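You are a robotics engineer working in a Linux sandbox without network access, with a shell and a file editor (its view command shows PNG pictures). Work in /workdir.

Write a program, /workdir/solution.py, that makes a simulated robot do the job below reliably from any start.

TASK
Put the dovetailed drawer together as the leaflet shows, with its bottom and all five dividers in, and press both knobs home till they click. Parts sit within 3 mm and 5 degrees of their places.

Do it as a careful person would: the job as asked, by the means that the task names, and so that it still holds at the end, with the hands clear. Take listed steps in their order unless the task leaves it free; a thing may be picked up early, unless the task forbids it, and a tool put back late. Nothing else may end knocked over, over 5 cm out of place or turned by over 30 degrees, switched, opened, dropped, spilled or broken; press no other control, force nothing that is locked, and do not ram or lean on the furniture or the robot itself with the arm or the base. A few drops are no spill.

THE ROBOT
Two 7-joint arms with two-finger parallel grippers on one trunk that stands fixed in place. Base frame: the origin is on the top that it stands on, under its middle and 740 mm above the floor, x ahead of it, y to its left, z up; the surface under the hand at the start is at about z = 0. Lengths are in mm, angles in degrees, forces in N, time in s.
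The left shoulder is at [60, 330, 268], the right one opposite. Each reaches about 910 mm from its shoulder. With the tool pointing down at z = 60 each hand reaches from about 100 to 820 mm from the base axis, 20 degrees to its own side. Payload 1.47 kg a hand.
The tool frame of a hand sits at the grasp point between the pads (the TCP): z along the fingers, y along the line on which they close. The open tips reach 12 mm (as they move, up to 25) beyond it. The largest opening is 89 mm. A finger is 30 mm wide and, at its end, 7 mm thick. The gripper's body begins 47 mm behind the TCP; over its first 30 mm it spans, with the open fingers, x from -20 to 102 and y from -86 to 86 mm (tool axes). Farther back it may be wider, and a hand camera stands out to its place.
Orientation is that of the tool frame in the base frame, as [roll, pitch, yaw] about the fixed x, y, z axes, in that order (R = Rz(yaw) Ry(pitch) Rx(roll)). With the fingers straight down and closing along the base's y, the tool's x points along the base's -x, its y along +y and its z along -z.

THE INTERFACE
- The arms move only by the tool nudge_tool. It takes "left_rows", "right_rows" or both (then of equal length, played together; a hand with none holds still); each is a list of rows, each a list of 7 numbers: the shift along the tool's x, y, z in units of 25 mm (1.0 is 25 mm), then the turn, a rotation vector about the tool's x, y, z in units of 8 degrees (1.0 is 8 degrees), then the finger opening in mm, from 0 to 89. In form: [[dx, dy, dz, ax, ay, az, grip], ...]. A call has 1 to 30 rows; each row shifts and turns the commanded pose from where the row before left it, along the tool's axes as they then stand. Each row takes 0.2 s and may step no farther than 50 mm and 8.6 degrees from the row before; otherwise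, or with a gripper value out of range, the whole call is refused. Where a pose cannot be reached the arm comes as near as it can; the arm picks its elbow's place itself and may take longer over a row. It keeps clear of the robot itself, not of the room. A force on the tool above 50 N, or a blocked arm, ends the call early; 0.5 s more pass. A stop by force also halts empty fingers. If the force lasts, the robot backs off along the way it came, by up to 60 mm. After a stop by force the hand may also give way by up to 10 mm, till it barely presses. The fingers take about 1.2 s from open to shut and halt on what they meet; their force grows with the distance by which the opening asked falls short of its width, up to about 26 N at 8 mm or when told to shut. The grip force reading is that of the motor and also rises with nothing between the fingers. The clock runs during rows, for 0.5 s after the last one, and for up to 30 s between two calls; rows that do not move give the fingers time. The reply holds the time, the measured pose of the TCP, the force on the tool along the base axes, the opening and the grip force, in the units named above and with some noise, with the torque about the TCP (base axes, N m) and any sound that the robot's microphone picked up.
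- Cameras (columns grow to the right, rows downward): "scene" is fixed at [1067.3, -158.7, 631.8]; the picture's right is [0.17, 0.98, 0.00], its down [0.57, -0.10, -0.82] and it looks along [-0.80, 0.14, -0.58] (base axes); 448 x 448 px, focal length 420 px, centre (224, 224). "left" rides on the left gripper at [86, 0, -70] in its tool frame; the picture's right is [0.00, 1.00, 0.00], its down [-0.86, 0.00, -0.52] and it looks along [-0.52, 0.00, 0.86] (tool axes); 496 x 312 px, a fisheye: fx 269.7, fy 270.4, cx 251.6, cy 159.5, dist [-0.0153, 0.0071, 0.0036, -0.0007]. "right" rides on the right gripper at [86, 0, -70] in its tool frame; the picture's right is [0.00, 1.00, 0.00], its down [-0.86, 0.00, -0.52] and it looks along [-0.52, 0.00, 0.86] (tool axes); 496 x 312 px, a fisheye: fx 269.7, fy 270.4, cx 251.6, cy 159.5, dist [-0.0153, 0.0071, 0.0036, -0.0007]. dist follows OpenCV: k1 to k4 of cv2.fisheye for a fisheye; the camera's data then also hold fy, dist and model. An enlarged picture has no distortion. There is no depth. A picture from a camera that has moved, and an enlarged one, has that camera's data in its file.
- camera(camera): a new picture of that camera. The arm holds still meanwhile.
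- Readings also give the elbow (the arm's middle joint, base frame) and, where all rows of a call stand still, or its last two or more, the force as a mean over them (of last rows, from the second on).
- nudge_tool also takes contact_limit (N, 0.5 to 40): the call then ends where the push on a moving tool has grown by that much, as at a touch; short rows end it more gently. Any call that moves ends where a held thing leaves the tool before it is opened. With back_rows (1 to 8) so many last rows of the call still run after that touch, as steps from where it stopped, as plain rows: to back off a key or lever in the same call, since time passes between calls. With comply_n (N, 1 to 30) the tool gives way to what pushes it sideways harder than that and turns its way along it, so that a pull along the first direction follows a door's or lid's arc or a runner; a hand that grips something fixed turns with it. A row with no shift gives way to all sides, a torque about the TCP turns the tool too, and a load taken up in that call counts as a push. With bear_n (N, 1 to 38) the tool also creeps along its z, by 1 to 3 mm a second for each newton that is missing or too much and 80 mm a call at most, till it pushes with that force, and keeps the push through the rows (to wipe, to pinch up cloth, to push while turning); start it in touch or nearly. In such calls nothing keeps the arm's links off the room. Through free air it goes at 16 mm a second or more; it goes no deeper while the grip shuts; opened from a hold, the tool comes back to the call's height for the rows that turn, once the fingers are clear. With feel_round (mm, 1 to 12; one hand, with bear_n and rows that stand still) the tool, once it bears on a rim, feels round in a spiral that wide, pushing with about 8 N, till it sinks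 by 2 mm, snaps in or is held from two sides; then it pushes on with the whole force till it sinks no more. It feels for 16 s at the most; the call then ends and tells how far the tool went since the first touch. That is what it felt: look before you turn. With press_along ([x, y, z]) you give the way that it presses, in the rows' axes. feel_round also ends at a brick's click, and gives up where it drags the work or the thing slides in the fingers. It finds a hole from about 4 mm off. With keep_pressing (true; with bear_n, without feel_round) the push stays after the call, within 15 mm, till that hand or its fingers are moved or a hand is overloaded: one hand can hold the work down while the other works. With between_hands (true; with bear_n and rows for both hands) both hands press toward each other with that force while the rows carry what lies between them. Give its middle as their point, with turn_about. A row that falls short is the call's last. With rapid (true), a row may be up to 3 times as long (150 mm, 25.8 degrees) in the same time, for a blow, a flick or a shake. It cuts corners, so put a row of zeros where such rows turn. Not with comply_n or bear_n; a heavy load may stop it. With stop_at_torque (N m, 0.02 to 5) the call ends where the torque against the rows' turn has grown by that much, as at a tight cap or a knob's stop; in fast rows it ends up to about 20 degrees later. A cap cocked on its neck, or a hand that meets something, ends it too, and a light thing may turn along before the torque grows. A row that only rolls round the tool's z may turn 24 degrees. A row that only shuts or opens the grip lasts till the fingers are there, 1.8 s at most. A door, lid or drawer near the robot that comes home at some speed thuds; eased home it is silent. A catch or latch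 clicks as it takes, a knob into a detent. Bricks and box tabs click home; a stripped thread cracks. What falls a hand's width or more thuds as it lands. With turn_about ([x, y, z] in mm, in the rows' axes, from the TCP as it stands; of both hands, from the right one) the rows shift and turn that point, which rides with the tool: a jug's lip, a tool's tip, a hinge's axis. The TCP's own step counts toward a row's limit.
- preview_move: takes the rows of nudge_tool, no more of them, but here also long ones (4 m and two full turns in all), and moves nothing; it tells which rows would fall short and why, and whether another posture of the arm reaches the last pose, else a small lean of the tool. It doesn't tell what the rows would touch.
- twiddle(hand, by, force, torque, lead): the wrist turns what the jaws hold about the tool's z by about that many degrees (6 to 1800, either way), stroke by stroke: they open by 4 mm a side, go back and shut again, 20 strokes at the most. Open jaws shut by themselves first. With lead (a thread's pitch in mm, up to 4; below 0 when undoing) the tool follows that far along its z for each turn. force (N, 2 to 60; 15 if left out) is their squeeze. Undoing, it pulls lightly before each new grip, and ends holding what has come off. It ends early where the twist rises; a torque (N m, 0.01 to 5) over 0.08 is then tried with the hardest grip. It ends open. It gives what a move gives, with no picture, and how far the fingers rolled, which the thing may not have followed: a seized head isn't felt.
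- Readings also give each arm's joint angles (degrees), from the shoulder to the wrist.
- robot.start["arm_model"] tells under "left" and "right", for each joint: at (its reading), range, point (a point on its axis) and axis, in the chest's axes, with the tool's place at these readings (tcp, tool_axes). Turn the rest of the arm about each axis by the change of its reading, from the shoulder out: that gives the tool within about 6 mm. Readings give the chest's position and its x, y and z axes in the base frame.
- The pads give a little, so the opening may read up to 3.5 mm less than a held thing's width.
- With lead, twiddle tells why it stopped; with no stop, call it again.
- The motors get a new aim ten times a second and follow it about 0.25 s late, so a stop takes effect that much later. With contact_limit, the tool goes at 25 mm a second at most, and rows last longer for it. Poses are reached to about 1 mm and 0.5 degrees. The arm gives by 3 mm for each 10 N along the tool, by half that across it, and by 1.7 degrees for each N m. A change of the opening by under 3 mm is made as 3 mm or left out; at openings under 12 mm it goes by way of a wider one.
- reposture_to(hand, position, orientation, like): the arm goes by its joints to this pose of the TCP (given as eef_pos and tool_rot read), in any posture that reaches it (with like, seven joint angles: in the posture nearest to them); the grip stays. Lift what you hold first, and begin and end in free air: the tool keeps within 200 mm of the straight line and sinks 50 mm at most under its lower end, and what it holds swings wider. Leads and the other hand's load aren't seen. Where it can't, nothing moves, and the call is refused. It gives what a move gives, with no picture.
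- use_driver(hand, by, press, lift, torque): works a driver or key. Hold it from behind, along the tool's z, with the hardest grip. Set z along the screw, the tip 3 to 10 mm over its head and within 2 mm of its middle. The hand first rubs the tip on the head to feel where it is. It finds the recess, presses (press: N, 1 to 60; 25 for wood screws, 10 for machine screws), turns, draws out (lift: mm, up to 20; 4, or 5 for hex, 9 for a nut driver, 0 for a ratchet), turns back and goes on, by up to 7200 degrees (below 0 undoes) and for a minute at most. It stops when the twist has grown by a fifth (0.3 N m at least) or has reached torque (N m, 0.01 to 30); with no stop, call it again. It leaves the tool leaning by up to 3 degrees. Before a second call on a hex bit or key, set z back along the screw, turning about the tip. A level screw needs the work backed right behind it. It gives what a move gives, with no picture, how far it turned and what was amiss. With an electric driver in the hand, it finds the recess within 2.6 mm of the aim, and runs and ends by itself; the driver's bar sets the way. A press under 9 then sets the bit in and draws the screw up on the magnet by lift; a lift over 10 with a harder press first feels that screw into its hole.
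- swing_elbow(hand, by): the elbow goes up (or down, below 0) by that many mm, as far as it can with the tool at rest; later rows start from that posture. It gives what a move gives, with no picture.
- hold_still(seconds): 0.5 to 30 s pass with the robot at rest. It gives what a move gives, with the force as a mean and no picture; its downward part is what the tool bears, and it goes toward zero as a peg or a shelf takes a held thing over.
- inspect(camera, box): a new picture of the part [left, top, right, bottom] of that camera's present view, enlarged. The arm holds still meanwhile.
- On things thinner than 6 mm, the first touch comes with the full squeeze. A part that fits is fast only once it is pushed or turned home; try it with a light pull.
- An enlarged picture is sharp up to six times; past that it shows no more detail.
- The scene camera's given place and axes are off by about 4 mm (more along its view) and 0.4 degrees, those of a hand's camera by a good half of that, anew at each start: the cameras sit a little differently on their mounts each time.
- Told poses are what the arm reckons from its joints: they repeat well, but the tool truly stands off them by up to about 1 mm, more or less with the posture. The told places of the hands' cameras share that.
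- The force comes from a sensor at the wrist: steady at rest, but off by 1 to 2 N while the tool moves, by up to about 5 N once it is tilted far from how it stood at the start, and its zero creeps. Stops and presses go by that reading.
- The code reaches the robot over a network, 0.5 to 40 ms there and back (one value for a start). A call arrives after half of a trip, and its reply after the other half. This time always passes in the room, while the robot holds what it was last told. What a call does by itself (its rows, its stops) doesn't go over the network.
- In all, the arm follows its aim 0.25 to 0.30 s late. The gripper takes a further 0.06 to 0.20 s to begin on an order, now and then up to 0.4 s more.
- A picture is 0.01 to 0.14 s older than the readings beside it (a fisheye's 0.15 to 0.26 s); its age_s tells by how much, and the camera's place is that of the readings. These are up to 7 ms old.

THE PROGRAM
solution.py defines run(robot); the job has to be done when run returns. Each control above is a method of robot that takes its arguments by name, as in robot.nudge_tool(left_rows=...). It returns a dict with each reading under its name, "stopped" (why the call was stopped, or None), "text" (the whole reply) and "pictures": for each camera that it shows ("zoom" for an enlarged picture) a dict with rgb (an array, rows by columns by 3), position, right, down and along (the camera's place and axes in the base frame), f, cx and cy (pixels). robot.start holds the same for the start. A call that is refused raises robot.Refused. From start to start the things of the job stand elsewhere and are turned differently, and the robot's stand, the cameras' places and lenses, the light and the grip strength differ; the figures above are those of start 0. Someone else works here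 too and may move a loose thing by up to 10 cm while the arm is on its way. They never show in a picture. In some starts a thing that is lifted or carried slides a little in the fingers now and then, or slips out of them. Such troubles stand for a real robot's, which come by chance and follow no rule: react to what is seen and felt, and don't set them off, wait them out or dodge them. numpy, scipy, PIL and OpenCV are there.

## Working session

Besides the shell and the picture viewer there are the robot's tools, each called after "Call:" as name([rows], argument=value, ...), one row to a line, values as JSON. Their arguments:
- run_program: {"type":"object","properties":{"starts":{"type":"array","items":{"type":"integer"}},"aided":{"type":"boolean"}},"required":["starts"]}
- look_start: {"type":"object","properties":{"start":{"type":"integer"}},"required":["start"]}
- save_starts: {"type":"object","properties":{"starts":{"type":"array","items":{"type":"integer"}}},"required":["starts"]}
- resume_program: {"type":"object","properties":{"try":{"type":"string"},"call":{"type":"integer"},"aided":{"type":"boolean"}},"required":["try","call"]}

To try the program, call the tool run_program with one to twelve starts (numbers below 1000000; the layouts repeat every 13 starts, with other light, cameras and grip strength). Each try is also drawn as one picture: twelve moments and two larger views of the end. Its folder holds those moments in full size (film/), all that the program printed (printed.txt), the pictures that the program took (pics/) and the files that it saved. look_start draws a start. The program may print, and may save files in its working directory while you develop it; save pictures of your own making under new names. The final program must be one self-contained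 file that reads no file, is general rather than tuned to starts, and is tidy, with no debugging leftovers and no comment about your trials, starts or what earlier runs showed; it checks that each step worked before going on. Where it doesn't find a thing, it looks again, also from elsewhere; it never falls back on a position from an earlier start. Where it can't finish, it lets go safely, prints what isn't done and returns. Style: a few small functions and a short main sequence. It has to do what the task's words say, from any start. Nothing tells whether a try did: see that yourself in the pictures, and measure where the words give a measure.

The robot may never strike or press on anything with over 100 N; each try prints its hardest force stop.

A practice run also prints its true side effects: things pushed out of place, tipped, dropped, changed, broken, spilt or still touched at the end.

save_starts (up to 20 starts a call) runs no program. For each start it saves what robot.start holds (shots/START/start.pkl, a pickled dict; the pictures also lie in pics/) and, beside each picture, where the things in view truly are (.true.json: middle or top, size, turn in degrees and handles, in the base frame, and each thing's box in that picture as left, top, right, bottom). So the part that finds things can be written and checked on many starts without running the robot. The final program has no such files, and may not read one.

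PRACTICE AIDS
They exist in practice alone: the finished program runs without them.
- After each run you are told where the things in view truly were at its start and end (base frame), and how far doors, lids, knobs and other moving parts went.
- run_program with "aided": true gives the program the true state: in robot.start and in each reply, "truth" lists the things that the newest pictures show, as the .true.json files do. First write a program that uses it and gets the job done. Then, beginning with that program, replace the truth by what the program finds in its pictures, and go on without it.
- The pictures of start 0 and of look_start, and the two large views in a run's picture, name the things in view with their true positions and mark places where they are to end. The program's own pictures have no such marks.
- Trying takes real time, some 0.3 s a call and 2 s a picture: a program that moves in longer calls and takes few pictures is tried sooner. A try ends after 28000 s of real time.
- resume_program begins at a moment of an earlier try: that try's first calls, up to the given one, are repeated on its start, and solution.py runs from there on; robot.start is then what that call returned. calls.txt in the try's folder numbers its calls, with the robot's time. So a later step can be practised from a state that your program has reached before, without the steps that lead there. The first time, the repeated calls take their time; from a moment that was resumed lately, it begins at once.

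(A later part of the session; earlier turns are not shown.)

```bash
cd /workdir; ls src dev; wc -l src/*.py; cat build.py
```

```text
dev:
bp.py
case.py
cmp.py
co.py
corner.py
ct.py
dbg.py
drop.py
e1.py
e2.py
e3.py
e4.py
e5.py
e6.py
e7.py
e8.py
ed.py
exp_base.py
exp_knob.py
fake.py
fl.py
gm.py
h1.py
kin.py
kin0.py
lg.sh
lib0.py
load.py
ref.py
rf.py
rt.py
sd.py
selftest.py
site.py
smoke.py
stock.py
stock2.py
sv.py
t1.py
t2.py
t3.py
t4.py
t5.py
t6.py
tip.py
trace.py
truth.py
v1.py
v2.py
v3.py
v4.py
v5.py
v6.py
why.py
x1.py
x2.py
x3.py
x4.py
x5.py
x6.py

src:
a_geom.py
b_parts.py
c_vision.py
d_chain.py
e_arm.py
f_ground.py
g_cell.py
h_find.py
i_job.py
j_hands.py
k_fit.py
l_steps.py
    73 src/a_geom.py
   148 src/b_parts.py
   227 src/c_vision.py
    61 src/d_chain.py
   262 src/e_arm.py
    55 src/f_ground.py
   124 src/g_cell.py
   194 src/h_find.py
   221 src/i_job.py
   125 src/j_hands.py
   221 src/k_fit.py
   255 src/l_steps.py
  1966 total
"""build.py [harness | run:call]: concatenates src/*.py (and dev harnesses) into solution.py; without a harness the log lines are left out"""
import glob,re,sys
s=''.join(open(f).read() for f in sorted(glob.glob('/workdir/src/[a-z]_*.py')))
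if len(sys.argv)==1: s=re.sub(r'(?m)^ *print\("[A-Z]{4,}".*\n','',s)
for h in sys.argv[1:]: s+='\n'+(f'RESUME={h.split(":")[0]!r},{h.split(":")[1]}' if ':' in h else open(f'/workdir/dev/{h}.py').read())
open('/workdir/solution.py','w').write(s.rstrip()+'\n')
```

```bash
cd /workdir; cat src/f_ground.py src/g_cell.py
```

```text
# ---------------------------------------------------------------- the table and what stands on it

class Ground:
    """How high things may stand over each spot: a place is empty if the table or the floor shows through it."""

    CELL, TALL = 10, 280
    CORNER = np.array([-300, -800, 0])
    SPOTS = np.stack(np.meshgrid(np.arange(-300, 900, 10), np.arange(-800, 800, 10), 0, indexing="ij"), -1)[:, :, 0]

    def __init__(self, room, views=(), known=()):
        self.height = np.full(self.SPOTS.shape[:2], float(self.TALL))
        top, floor = np.zeros((2, *self.height.shape))
        beside = self.under(known, 18)
        for view in views:
            warmth, behind = view.warmth(), view.covered(known, 7)
            clear, known_clear = (ndimage.binary_opening((warmth < 0.11) | mask, iterations=2) for mask in (False, behind))
            for z in (0, 15, 30, 45, 60, 80, 100, 130, 160, 200, 240):
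                empty = self.lookup(view, clear + 0.4 * known_clear, z) > np.where(beside, 0.2, 0.7)
                self.height[empty & (self.height > z)] = z
            top += self.lookup(view, (abs(warmth) < 0.15) | behind, 0)
            floor += self.lookup(view, warmth < -0.28, 0)
        self.table = (top > 0.5) & (floor < 0.5)
        solid = np.arange(0, 420, self.CELL) < self.height[..., None]
        self.field = self.CELL * (ndimage.distance_transform_edt(~solid) - 0.5
                                  - np.minimum(ndimage.distance_transform_edt(solid), 3))
        patches = ndimage.label(ndimage.binary_opening(self.table, iterations=2))[0]
        largest = 1 + np.argmax(np.bincount(patches.ravel(), minlength=2)[1:])
        around = self.SPOTS[ndimage.binary_dilation(patches == largest, iterations=7)]
        outline = cv2.convexHull(((np.vstack([room, around]) - self.CORNER)[:, 1::-1] / self.CELL).astype(np.int32))
        inside = cv2.fillConvexPoly(np.zeros(top.shape, np.uint8), outline, 1) | (floor > 0.5)
        self.walls = self.CELL * (ndimage.distance_transform_edt(inside) - ndimage.distance_transform_edt(1 - inside))

    def under(self, bodies, margin):
        """The spots that lie under these bodies, or no more than the margin beside them."""
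        mask = np.zeros(self.height.shape, bool)
        for body in bodies:
            local = apply(inv(body.world()), self.SPOTS + body.world()[:3, 3] * (0, 0, 1))[..., :2]
            for low, high in body.boxes:
                mask |= ((local > low[:2] - margin) & (local < high[:2] + margin)).all(-1)
        return mask

    def lookup(self, view, image, z):
        pixels = view.project((self.SPOTS + (0, 0, z)).reshape(-1, 3)).reshape(*self.height.shape, 2)
        return sample(image.astype(np.float32), pixels, cv2.BORDER_CONSTANT)

    def at(self, grid, points):
        cells = np.moveaxis((points - self.CORNER) / self.CELL, -1, 0)[:grid.ndim]
        return ndimage.map_coordinates(grid.astype(float, copy=False), cells, order=1, mode="nearest")

    def risk(self, centres, radii):
        """The cost of balls that reach into places not seen to be empty, or to where a wall may be."""
        depth = radii - np.minimum(self.at(self.field, centres), self.at(self.walls, centres))
        return (np.maximum(depth, 0) ** 2 / 150 + (centres[..., 2] > 150) * np.maximum(depth - 20, 0) ** 2 / 20).sum(-1)


HOPELESS = 300


def looking(spot, yaw, dip=90):
    """The pose of an upright camera at the spot that looks along the yaw, so many degrees downward."""
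    return pose(*spot, ry=dip - 90, rz=yaw) @ pose(rx=180, rz=-90)


class Cell:
    """The robot and all that it knows of its table."""

    def __init__(self, robot):
        self.robot = robot
        self.arms = [Arm(self, "left"), Arm(self, "right")]
        self.stand = Body("stand", boxes=[((-70, -44, 0), (80, 44, 130)), ((-22, -22, 0), (22, 22, 900))])
        self.top = Body("table", boxes=[((-2000, -2000, -100), (2000, 2000, -3))])
        self.parts, self.views, self.close_views, self.bumps = [], [], [], []
        ring = np.array([(np.cos(a), np.sin(a), 0) for a in np.arange(12) * np.pi / 6])
        self.room = np.vstack([centre + radius * ring for arm in self.arms for centre, radius in
                               ((arm.chain.point[0], 200), (arm.aim[:3, 3], 130), (arm.chain.point[0] + (300, 0, 0), 130))])
        self.ground = Ground(self.room)
        self.choose_homes()

    @property
    def bodies(self):
        return self.parts + [self.stand, self.top] + [arm.hand for arm in self.arms]

    def call(self, tool, **arguments):
        reply = getattr(self.robot, tool)(**arguments)
        for arm in self.arms:
            arm.read(reply)
        return reply

    def choose_homes(self):
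        """Give each arm its resting postures: the clear ones among some folded and some upright ones, turned outward."""
        homes = np.array([(-outward, -33, 0, 100, 0, 110, 0) for outward in (70, 45, 20, 0)]
                         + [(-outward, -20, 0, 35, 0, 35, 0) for outward in (0, 60, 120, 165, -45)], float)
        for arm in self.arms:
            cost = arm.clash(homes, 89, other_q=homes[0], margin=40)
            arm.homes = homes[cost < cost.min() + 3]
            arm.home = arm.homes[0]

    def rest(self, arm):
        """Swing an arm to its resting posture, after the other one if that is in the way; failing that, to a nearer one."""
        home = lambda a: abs(a.q - a.home).max() < 5 or a.swing(a.home)
        for posture in (arm.home, *arm.homes[np.argsort(norm(arm.homes - arm.q, axis=1))[:2]]):
            arm.home = posture
            if home(arm) or home(arm.other) and home(arm):
                return
        raise Trouble(f"the {arm.name} arm finds no way back")

    def make_way(self, arm, path, opening):
        """Rest the other arm where it leaves room for this one's path."""
        idle = arm.other
        hindrance = [arm.clashes(path, opening, bodies=[], other_q=home)[1].max() + k / 4 + (abs(home - idle.q).max() > 5)
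                     for k, home in enumerate(idle.homes)]
        idle.home = idle.homes[np.argmin(hindrance)]
        self.rest(idle)

    def go(self, arm, poses, opening, alone=True, without=None):
        """Swing an arm to the last of these poses, in a posture from which it can go back through them all."""
        bodies = [b for b in self.bodies if b is not without]
        for _ in range(3):
            cost, path = arm.plan(poses, opening, bodies=bodies, other_q=ASIDE)
            if cost < HOPELESS and alone and not arm.other.held:
                self.make_way(arm, path, opening)
            cost, path = arm.plan(poses, opening, bodies=bodies)
            if cost < HOPELESS and arm.swing(path[-1]):
                if gap(arm.aim, poses[-1])[0] < 10 or arm.move(poses[-1]):
                    return
                arm.refused.append(path[-1])
        raise Trouble(f"the {arm.name} arm finds no clear way")

    def gaze(self, arms, target, yaws, dips):
        """Bring the camera of one of these arms to look at a point, best along these yaws. Returns that arm, or None."""
        best = 15, None, None
        for off, dip, distance, roll in product((0, 25, -25, 50, -50), dips, (260, 340), (180, 0)):
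            loss = abs(off) / 15 + (dip != dips[0]) + (distance - 260) / 60
            for arm, yaw in product(arms, yaws) if loss + 1 < best[0] else ():
                camera = looking(target, yaw + off, dip) @ pose(z=-distance, rz=roll) @ pose(rx=-8)
                cost, path = arm.plan([camera @ inv(arm.mount)], 0, margin=28, other_q=None if arm.other.held else arm.other.home)
                if cost + loss < best[0] and arm.other.held:
                    way = arm.route(path[0])
                    cost += HOPELESS if way is None else 3 * (len(way) - 2)
                best = min(best, (cost + loss, arm, path), key=lambda entry: entry[0])
        _, arm, path = best
        if arm:
            if not arm.other.held:
                self.rest(arm.other)
            arm.move(grip=0, wait=1)
            if arm.swing(path[0]):
                return arm
            arm.swing(arm.home)

    def watch(self, arm, target, yaws):
        """Let the other hand's camera look on from the side at a point where this arm is about to work."""
        if self.gaze([arm.other], target, yaws, (30, 45)):
            arm.other.watching, arm.other.witness.local = True, np.eye(4)

    def survey(self):
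        """Look down on the table from a net of places, going outward as far as the table is seen to go."""
        spots = [np.array([x, y, 450.0]) for x in (130, 330, 530) for y in range(-600, 700, 200)]
        self.views, self.close_views, near = [], [], np.indices((15, 15, 1)).reshape(3, -1).T * 10 - (70, 70, 0)
        for arm in sorted(self.arms, key=lambda a: a.aim[2, 3]):
            arm.move(pose(z=max(0, 340 - arm.aim[2, 3])) @ arm.aim, grip=89, wait=1)
            self.views.append(arm.scan())
        self.rest(self.arms[1])
        for arm, side in zip(self.arms, (1, -1)):
            mine = [s for s in spots if s[1] * side >= 0 and norm(s[:2]) > 150]
            while True:
                self.ground = Ground(self.room, self.views, self.parts)
                ready = [s for s in mine if self.ground.at(self.ground.table, s + near).mean() > 0.25]
                if not ready:
                    break
                spot = min(ready, key=lambda s: norm(s - arm.camera.world()[:3, 3]))
                mine = [s for s in mine if s is not spot]
                facing = np.degrees(np.arctan2(*(spot - arm.chain.point[0])[1::-1]))
                plans = [arm.plan([looking(spot, facing + yaw) @ inv(arm.mount)], 89) for yaw in (0, 60, -60, 180)]
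                cost, path = min(plans, key=lambda plan: plan[0])
                if cost < 12 and arm.swing(path[0]):
                    self.views.append(arm.scan())
            self.rest(arm)
```

```bash
cd /workdir; cat src/i_job.py src/j_hands.py
```

```text
# ---------------------------------------------------------------- the drawer and where to build it

TILT = 40


class Kit:
    """The parts of the drawer, each with its seat in the drawer."""

    def __init__(self):
        self.drawer = Body("drawer", (232, 18, 62), local=LOST)
        self.front, self.back = make_front(), make_back()
        self.sides = [make_side("left side", -1), make_side("right side", 1)]
        self.rack, (self.bottom, *self.dividers) = make_rack()
        self.knobs = [Knob(), Knob()]
        self.boards = [self.front, *self.sides, self.back]
        self.parts = self.boards + [self.rack, self.bottom] + self.dividers + self.knobs
        seats = [pose(y=-9)] + [pose(x, SIDE_Y, rz=90) for x in (-SIDE_X, SIDE_X)] + [pose(0, BACK_Y, 12), None]
        seats += [pose(0, 0, 10, rx=-90)] + [pose(0, y, 12) for y in LONG_Y]
        seats += [pose(SHORT_X[k], np.mean(LONG_Y), 12, rz=90) for k in (1, 0, 2)]
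        seats += [pose(x, -35.5, HOLE_Z, rz=90) for x in (-HOLE_X, HOLE_X)]
        for part, seat in zip(self.parts, seats):
            part.seat = seat
            part.local = LOST if part.parent is None else part.local


def grasps(part):
    """Tool poses on the part with which it can be set in; the end of a board that lies under the camera stays in view."""
    if part.name == "knob":
        return holds(part)[:1]
    length, _, height = part.size
    shift = 0 if part.name == "front" else max(0, length / 2 - 76)
    depth = {"front": 31, "long divider": 18, "short divider": 18}.get(part.name, 22)
    flips = (0,) if "side" in part.name else (0, 180)
    return [pose(rz=flip) @ pose(-shift, 0, height + 25 - depth) @ DOWN for flip in flips]


def knob_holds():
    """Tool poses on a lying knob: upright by its head, then leaning by its head, by its two ends and by its peg."""
    leans = list(product((25, -25, 42, -42), (0, 22, -22), (0, 180)))
    ways = [(0, 12.9, 0, flip, -3, 14.6) for flip in (0, 180)]
    ways += [(0, 12.9, lean, flip + skew, -8 * np.sign(lean), 16) for lean, skew, flip in leans]
    ways += [(10.5, 8.5, lean, 90 + flip + skew, -9 * np.sign(lean), 18.5 + abs(lean) / 18) for lean, skew, flip in leans]
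    ways += [(22.5, 2.3, 66, skew, -15, 25) for skew in (0, 12, -12, 24, -24)]
    return [inv(Knob.LYING) @ pose(x, 0, z, ry=lean, rz=yaw) @ pose(shift, 0, height) @ DOWN for x, z, lean, yaw, shift, height in ways]


def holds(part):
    """Tool poses on the part with which it can be taken from above, as it now stands or lies."""
    if part.name == "knob":
        return knob_holds()
    length, thickness, height = part.size
    found = grasps(part) + [pose(z=height, rx=180) @ grasp for grasp in grasps(part)]
    for end, face, flip in product((-1, 1), (90, -90), (0, 180)) if height < 80 else ():
        over = max(tip_reach(height) + 0.7 - thickness / 2, 18)
        found.append(pose(end * (length / 2 - 18), 0, height / 2, rx=face) @ pose(z=over, rz=flip) @ DOWN)
    if part.name == "bottom" and part.pivot is part.askew:
        edges = [pose(z=height / 2, ry=90 * k) @ pose(z=(length if k % 2 else height) / 2 - 11) for k in range(4)]
        found = [T @ pose(z=14, rz=flip) @ DOWN for T in edges for flip in (0, 180)]
    return [hold for hold in found if (part.world() @ hold)[2, 2] < (-0.35 if part.name == "bottom" else -0.68)]


def span(part, hold):
    """The part's width between the fingers."""
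    if part.name == "knob":
        return 37.7 if abs(hold[0, 1]) > 0.7 else 12.5 if hold[0, 3] > 20 else 25
    return part.size[1 if abs(hold[1, 1]) > 0.7 else 2]


def seats(part):
    """The poses in the drawer that are equally right for the part."""
    alike = part.name not in ("front", "left side", "right side", "knob")
    return [part.seat, part.seat @ pose(rz=180)] if alike else [part.seat]


def tilted(site, angle):
    """The drawer's pose when it is tipped over the outer lower edge of its front."""
    return site @ pose(y=-18) @ pose(rx=angle) @ pose(y=18)


def backing(x):
    """The pose of the shut fingers that stand behind the back."""
    return pose(x, BACK_Y + 22, 43, rz=-90) @ DOWN


def pressing(knob, before):
    """The pose of the shut fingers that stand so far before the head of a seated knob."""
    return knob.seat @ pose(-24.5 - before, 0, 12) @ DOWN


def way_in(site, part, seat, grasp):
    """The tool's poses from the part's seat outward."""
    if part.name == "bottom":
        return [tilted(site, TILT) @ pose(y=y) @ seat @ grasp for y in (0, 160)] + [
            tilted(site, TILT) @ pose(0, 175, 50) @ seat @ grasp]
    T = site @ seat @ grasp
    if part.name == "knob":
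        out = site @ pose(y=-25) @ seat @ grasp
        return [T, out, raised(out, 110)]
    return [T, raised(T, 130)]


def backed_off(T):
    """The tool's pose well back along its axis, and well up."""
    return raised(T @ pose(z=-130), max(0, 100 + 130 * T[2, 2]))


def way_up(part, hold):
    """The tool's poses from a hold to where it is free of the part, and the opening for that way."""
    T = part.world() @ hold
    clear = raised(T @ pose(z=-40), 150 * (1 + T[2, 2])) if part.name == "bottom" else backed_off(T)
    return [T, clear], span(part, hold) + (12 if part.name == "knob" else 18)


def helping(site, part, kit):
    """The ways in which the other hand can hold the drawer meanwhile, each as (poses, opening)."""
    if part.name == "bottom":
        holds = [kit.front.seat @ grasp for grasp in grasps(kit.front)]
        return [([tilted(site, TILT) @ T, site @ T, raised(site @ T, 130)], 36) for T in holds]
    if part.name == "knob":
        T = site @ backing(part.seat[0, 3])
        return [([T, raised(T, 130)], 0)]
    return []


def ways_to_pick(cell, part, bodies):
    """The usable holds of the part where it is, as (cost, arm, hold)."""
    others = [b for b in bodies if b is not part]
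    picks = [(arm.plan(*way_up(part, hold), bodies=others, other_q=ASIDE)[0] + 20 * abs(hold[0, 1]), arm, hold)
             for arm in cell.arms for hold in holds(part)]
    return sorted((pick for pick in picks if pick[0] < HOPELESS), key=lambda pick: pick[0])


Way = namedtuple("Way", "cost picker hold passes arm grasp seat aid", defaults=[None] * 7)


def best_way(cell, kit, site, part, bodies, picks):
    """The cheapest way to bring the part to its seat, with the picker's own hold or passed from hand to hand."""
    best = Way(HOPELESS)
    for passes, (pick_cost, picker, hold), grasp in product((0, 1, 2), picks, grasps(part)):
        if passes:
            suits = part.name == "bottom" or passes == 1 and part.name != "knob" and hold[:3, 2] @ grasp[:3, 2] < 0.5
        else:
            suits = np.less(gap(hold, grasp), (40, 40) if picker.held else (25, 12)).all()
        arm, grasp, cost = picker.other if passes == 1 else picker, grasp if passes else hold, pick_cost + 8 * passes ** 2
        if not suits or cost + 2 > best.cost:
            continue
        aids = [(*arm.other.plan(poses, opening, bodies=[b for b in bodies if b not in (kit.front, kit.back)], other_q=ASIDE), poses)
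                for poses, opening in helping(site, part, kit)] or [(0, [ASIDE], None)]
        aid_cost, aid_path, aid = min(aids, key=lambda a: a[0])
        for seat in seats(part) if cost + aid_cost < best.cost else ():
            seat_cost, _ = arm.plan(way_in(site, part, seat, grasp), part.size[1] + 6, bodies=bodies, other_q=aid_path[0])
            best = min(best, Way(cost + aid_cost + seat_cost, picker, hold, passes, arm, grasp, seat, aid), key=lambda w: w.cost)
    return best


def free_room(cell, bodies):
    """A map of the distance to the table's edge, or to the nearest thing on it."""
    ground = cell.ground
    free = ground.table & (ground.height < 20) & ~ground.under(bodies, 5)
    return ground.CELL * (ndimage.distance_transform_edt(free) - ndimage.distance_transform_edt(~free))


def choose_site(cell, kit):
    """A free place for the drawer at which the arms can do every step."""
    fixed = [cell.stand, cell.top, kit.rack]
    standing = [p for p in kit.parts if p is not kit.front and p not in kit.knobs]
    patch = lambda xs, ys: np.array([(x, y, 0) for x in xs for y in ys], float)
    foot, ahead = patch(np.linspace(-112, 112, 9), np.linspace(-18, 146, 7)), patch((-70, -35, 0, 35, 70), (-70, -45, 165))
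    now, later = free_room(cell, standing), free_room(cell, [kit.rack])
    middles, ranked = patch(range(100, 600, 20), range(-400, 420, 20)), []
    for yaw in range(0, 360, 15):
        turn = pose(rz=yaw) @ pose(y=-64)
        room = cell.ground.at(now, middles[:, None] + apply(turn, foot)).min(1)
        spare = cell.ground.at(later, middles[:, None] + apply(turn, ahead)).min(1)
        knobs = sum((abs(apply(inv(turn), k.world()[:3, 3] - middles)[:, :2] - (0, 45)) < (145, 135)).all(1) for k in kit.knobs)
        wrists = [middles[:, None] + apply(turn, [(0, -s * 250 + 100, 0)]) for s in (1, -1)]
        reach = [[(norm(w[:, 0, :2] - arm.chain.point[0, :2], axis=1) - 350) ** 2 for arm in cell.arms] for w in wrists]
        strain = np.minimum(reach[0][0] + reach[1][1], reach[0][1] + reach[1][0]) / 6000 + 8 * turn[1, 0] ** 2
        cost = np.maximum(35 - room, 0) / 4 + np.maximum(15 - spare, 0) / 5 + 2 * knobs + strain
        ranked += [(c, pose(*m) @ turn) for c, m in zip(cost[room > 10], middles[room > 10])]
    checks = [kit.bottom, kit.knobs[0], kit.knobs[1], *kit.sides, kit.back, kit.dividers[0], kit.dividers[-1], kit.front]
    scene = {p: fixed + (standing if p in kit.boards[:3] else kit.dividers if p is kit.bottom else []) for p in checks}
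    picks = {p: ways_to_pick(cell, p, fixed) for p in checks if p not in kit.knobs}
    picks.update({k: [(0, arm, grasps(k)[0]) for arm in cell.arms] for k in kit.knobs})
    best, tried = (np.inf, None), []
    for cost, site in sorted(ranked, key=lambda entry: entry[0]):
        if len(tried) == 14 or cost + 5 > best[0]:
            break
        if all(gap(site, T)[0] > 50 or gap(site, T)[1] > 25 for T in tried):
            tried.append(site)
            for part in checks:
                if cost < best[0] and picks[part]:
                    others = [b for b in scene[part] if b is not part]
                    cost += best_way(cell, kit, site, part, others, picks[part]).cost - picks[part][0][0]
            best = min(best, (cost, site), key=lambda entry: entry[0])
    if best[1] is None:
        raise Trouble("there is no room to build the drawer")
    return best[1]


def take_stock(cell, kit):
    """Survey the table, and find the drawer and every part that is not in it."""
    holders = [body for body in (kit.drawer, kit.rack) if any(part.parent is body for part in kit.parts)]
    groups = [[body] for body in holders] + [[kit.front], [kit.back], kit.sides, [kit.bottom], kit.dividers[:2],
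                                             kit.dividers[2:], kit.knobs]
    groups = [loose for group in groups if (loose := [part for part in group if part.parent is None])]
    hunches = [Trial(part, part.local, part.pivot) for group in groups for part in group if part.local is not LOST]
    for part in (hunch.part for hunch in hunches):
        part.local, part.last_place = LOST, apply(part.local, part.middle) if len(part.points) and part not in kit.knobs else None
    cell.parts = kit.parts
    cell.survey()
    for fallen, group in product((False, True), groups):
        lost = [part for part in group if part.local is LOST]
        if lost:
            locate(cell, lost, fallen, [hunch for hunch in hunches if hunch.part in lost])
            if lost[0] in (kit.front, *kit.sides) and not hunches:
                calibrate(cell, kit.boards + [kit.rack])
    cell.ground = Ground(cell.room, cell.views, kit.parts)
    cell.choose_homes()


# ---------------------------------------------------------------- handling

def in_hand(part):
    """How unsure the pose of a part between the fingers is."""
    return (1.5, 0.7, 1.5, 0, 4, 2) if part.name == "knob" else (2, 1, 2, 0.3, 1, 0.3)


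def spot(arm, part, search):
    """Measure where a loose part stands."""
    before, upright = part.local, part.world()[2, 2]
    rise, enough = (0.7, SURE) if abs(upright) > 0.5 else (0, 0.8 * SURE)
    unsure = {"knob": (3, 3, rise, 0, 0, 10), "bottom": (3, 1.5, rise, 3, 0, 1)}.get(part.name, (3, 3, rise, 0.3, 0, 1.5))
    free = {part: np.divide(ASKEW, 2) if part.pivot is part.askew else unsure}
    if refit(arm.look(*ends(part, (1 + upright) / 2)), arm.cell.bodies, free, search)[part] < enough:
        part.local = before
        part.attach(None)
        raise Trouble(f"the {part.name} is not where it was")


def close_on(arm, part, hold):
    """Go the last way in to a hold, and shut the fingers on the part."""
    T = part.world() @ hold
    arm.move(T @ pose(z=-30))
    if not arm.move(T, step=3, contact_limit=5) and gap(T, arm.hand.local)[0] > 3:
        raise Trouble(f"the fingers meet something on their way to the {part.name}")
    offset = arm.steer(T, along=T[:3, 2])
    arm.move(grip=0, wait=1)
    if abs(arm.opening - span(part, hold)) > (6 if part.name == "knob" else 3.5):
        raise Trouble(f"the fingers have missed the {part.name}")
    return offset


def take(arm, part):
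    """Note that the part is now between the fingers, which have centred it."""
    part.attach(arm.hand)
    if abs(part.local[1, 0]) < 0.7:
        across, square = part.local[:3, 1 + np.argmax(abs(part.local[1, 1:3]))], np.eye(4)
        square[:3, :3] = Rotation.align_vectors([(0, np.sign(across[1]), 0)], [across])[0].as_matrix()
        part.local = pose(y=-apply(square @ part.local, part.middle)[1]) @ square @ part.local
    part.pivot, arm.held = pose(z=-14) @ part.local, part


def let_go(arm, parent=None):
    part, arm.held = arm.held, None
    part.attach(parent)
    part.pivot = Knob.LYING if part.name == "knob" else pose(72, 0, -10) if "side" in part.name and parent else np.eye(4)
    arm.move(grip=arm.opening + 12, wait=1)


def pick(arm, part, hold):
    """Take the part and lift it."""
    way, opening = way_up(part, hold)
    arm.move(grip=opening, wait=1)
    arm.cell.go(arm, way, opening)
    spot(arm, part, 8)
    arm.move(part.world() @ hold @ pose(z=-36))
    spot(arm, part, 4)
    close_on(arm, part, hold)
    take(arm, part)
    clear = arm.aim @ inv(way[0]) @ way[1]
    if not (arm.move(arm.aim @ pose(z=-25), step=6) and arm.move(clear)):
        raise Trouble(f"the {part.name} does not come up")


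def put_down(arm, goal):
    """Stand the held part on the table."""
    part = arm.held
    grasp = inv(part.local)
    arm.cell.go(arm, [goal @ grasp, raised(goal @ grasp, 40), backed_off(goal @ grasp)], arm.opening + 12)
    if part.name != "knob":
        refit(arm.look(*ends(part)), arm.cell.bodies, {part: in_hand(part)}, 6, part)
    T = goal @ inv(part.local)
    arm.move(backed_off(T))
    if not arm.move(raised(T, 40), raised(T, 20), step=5, contact_limit=7):
        arm.cell.bumps.append(T[:3, 3])
        raise Trouble(f"something is in the way of the {part.name}")
    if arm.move(raised(T, -10), step=1.2, contact_limit=3):
        raise Trouble(f"the {part.name} did not meet the table")
    let_go(arm)
    part.local = goal @ pose(*(inv(goal) @ part.local)[:2, 3])
    arm.move(raised(arm.aim, 40), backed_off(arm.aim))
    spot(arm, part, 6)


def way_to_take(T):
    """The taker's poses from its grasp outward; from the last one it sees the face of the part."""
    return [T, T @ pose(z=-70), T @ pose(0, np.copysign(110, T[2, 1]), -70)]


def meeting(giver, grasp):
    """The posture in which the giver best offers its part for this grasp of the other hand."""
    part, taker, best = giver.held, giver.other, (HOPELESS, None)
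    inward, lever = -90 * np.sign(giver.chain.point[0, 1]), apply(part.pivot, part.middle)
    for place, turn, dip, roll in product(((400, 0, 300), (330, 0, 400), (470, 0, 380)), (0, 35, -35), (0, 45), range(0, 360, 90)):
        T = pose(*place, rz=inward + turn) @ pose(ry=90 + dip) @ pose(rz=roll) @ pose(*-(part.local @ grasp)[:3, 3] / 2)
        U, twist = T @ part.local @ grasp, abs(np.cross(lever, T[2, :3])[1]) / 20
        if best[0] > 4 + twist and U[1, 2] * inward < 0 and U[2, 2] < 0.1:
            cost, path = giver.plan([T, T @ pose(z=-100)], giver.opening + 12, other_q=taker.home)
            if cost + twist < best[0]:
                cost += twist + taker.plan(way_to_take(U), part.size[1] + 18, other_q=path[0])[0]
                best = min(best, (cost, path[0]), key=lambda entry: entry[0])
    return best[1]


def hand_over(giver, grasp):
    """Pass the held part to the other hand."""
    part, taker, cell = giver.held, giver.other, giver.cell
    if (part.local @ grasp)[2, 2] > 0.5:  # the bottom is alike at both edges: count the free one as its top
        part.local, part.pivot = (T @ pose(z=part.size[2], rx=180) for T in (part.local, part.pivot))
    cell.rest(taker)
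    posture, opening = meeting(giver, grasp), part.size[1] + 18
    if posture is None or not giver.swing(posture):
        raise Trouble(f"the hands cannot meet with the {part.name}")
    taker.move(grip=opening, wait=1)
    cell.go(taker, way_to_take(part.world() @ grasp), opening)
    for back, search in ((70, 8), (36, 4), (36, 3)):
        if refit(taker.look(*ends(part)), cell.bodies, {part: (2, 2, 2, 0.5, 1, 0.5)}, search, part)[part] < SURE:
            raise Trouble(f"the {taker.name} hand does not see the {part.name}")
        taker.move(part.world() @ grasp @ pose(z=-back))
    close_on(taker, part, grasp)
    let_go(giver)
    take(taker, part)
    giver.move(giver.aim @ pose(z=-100))
```

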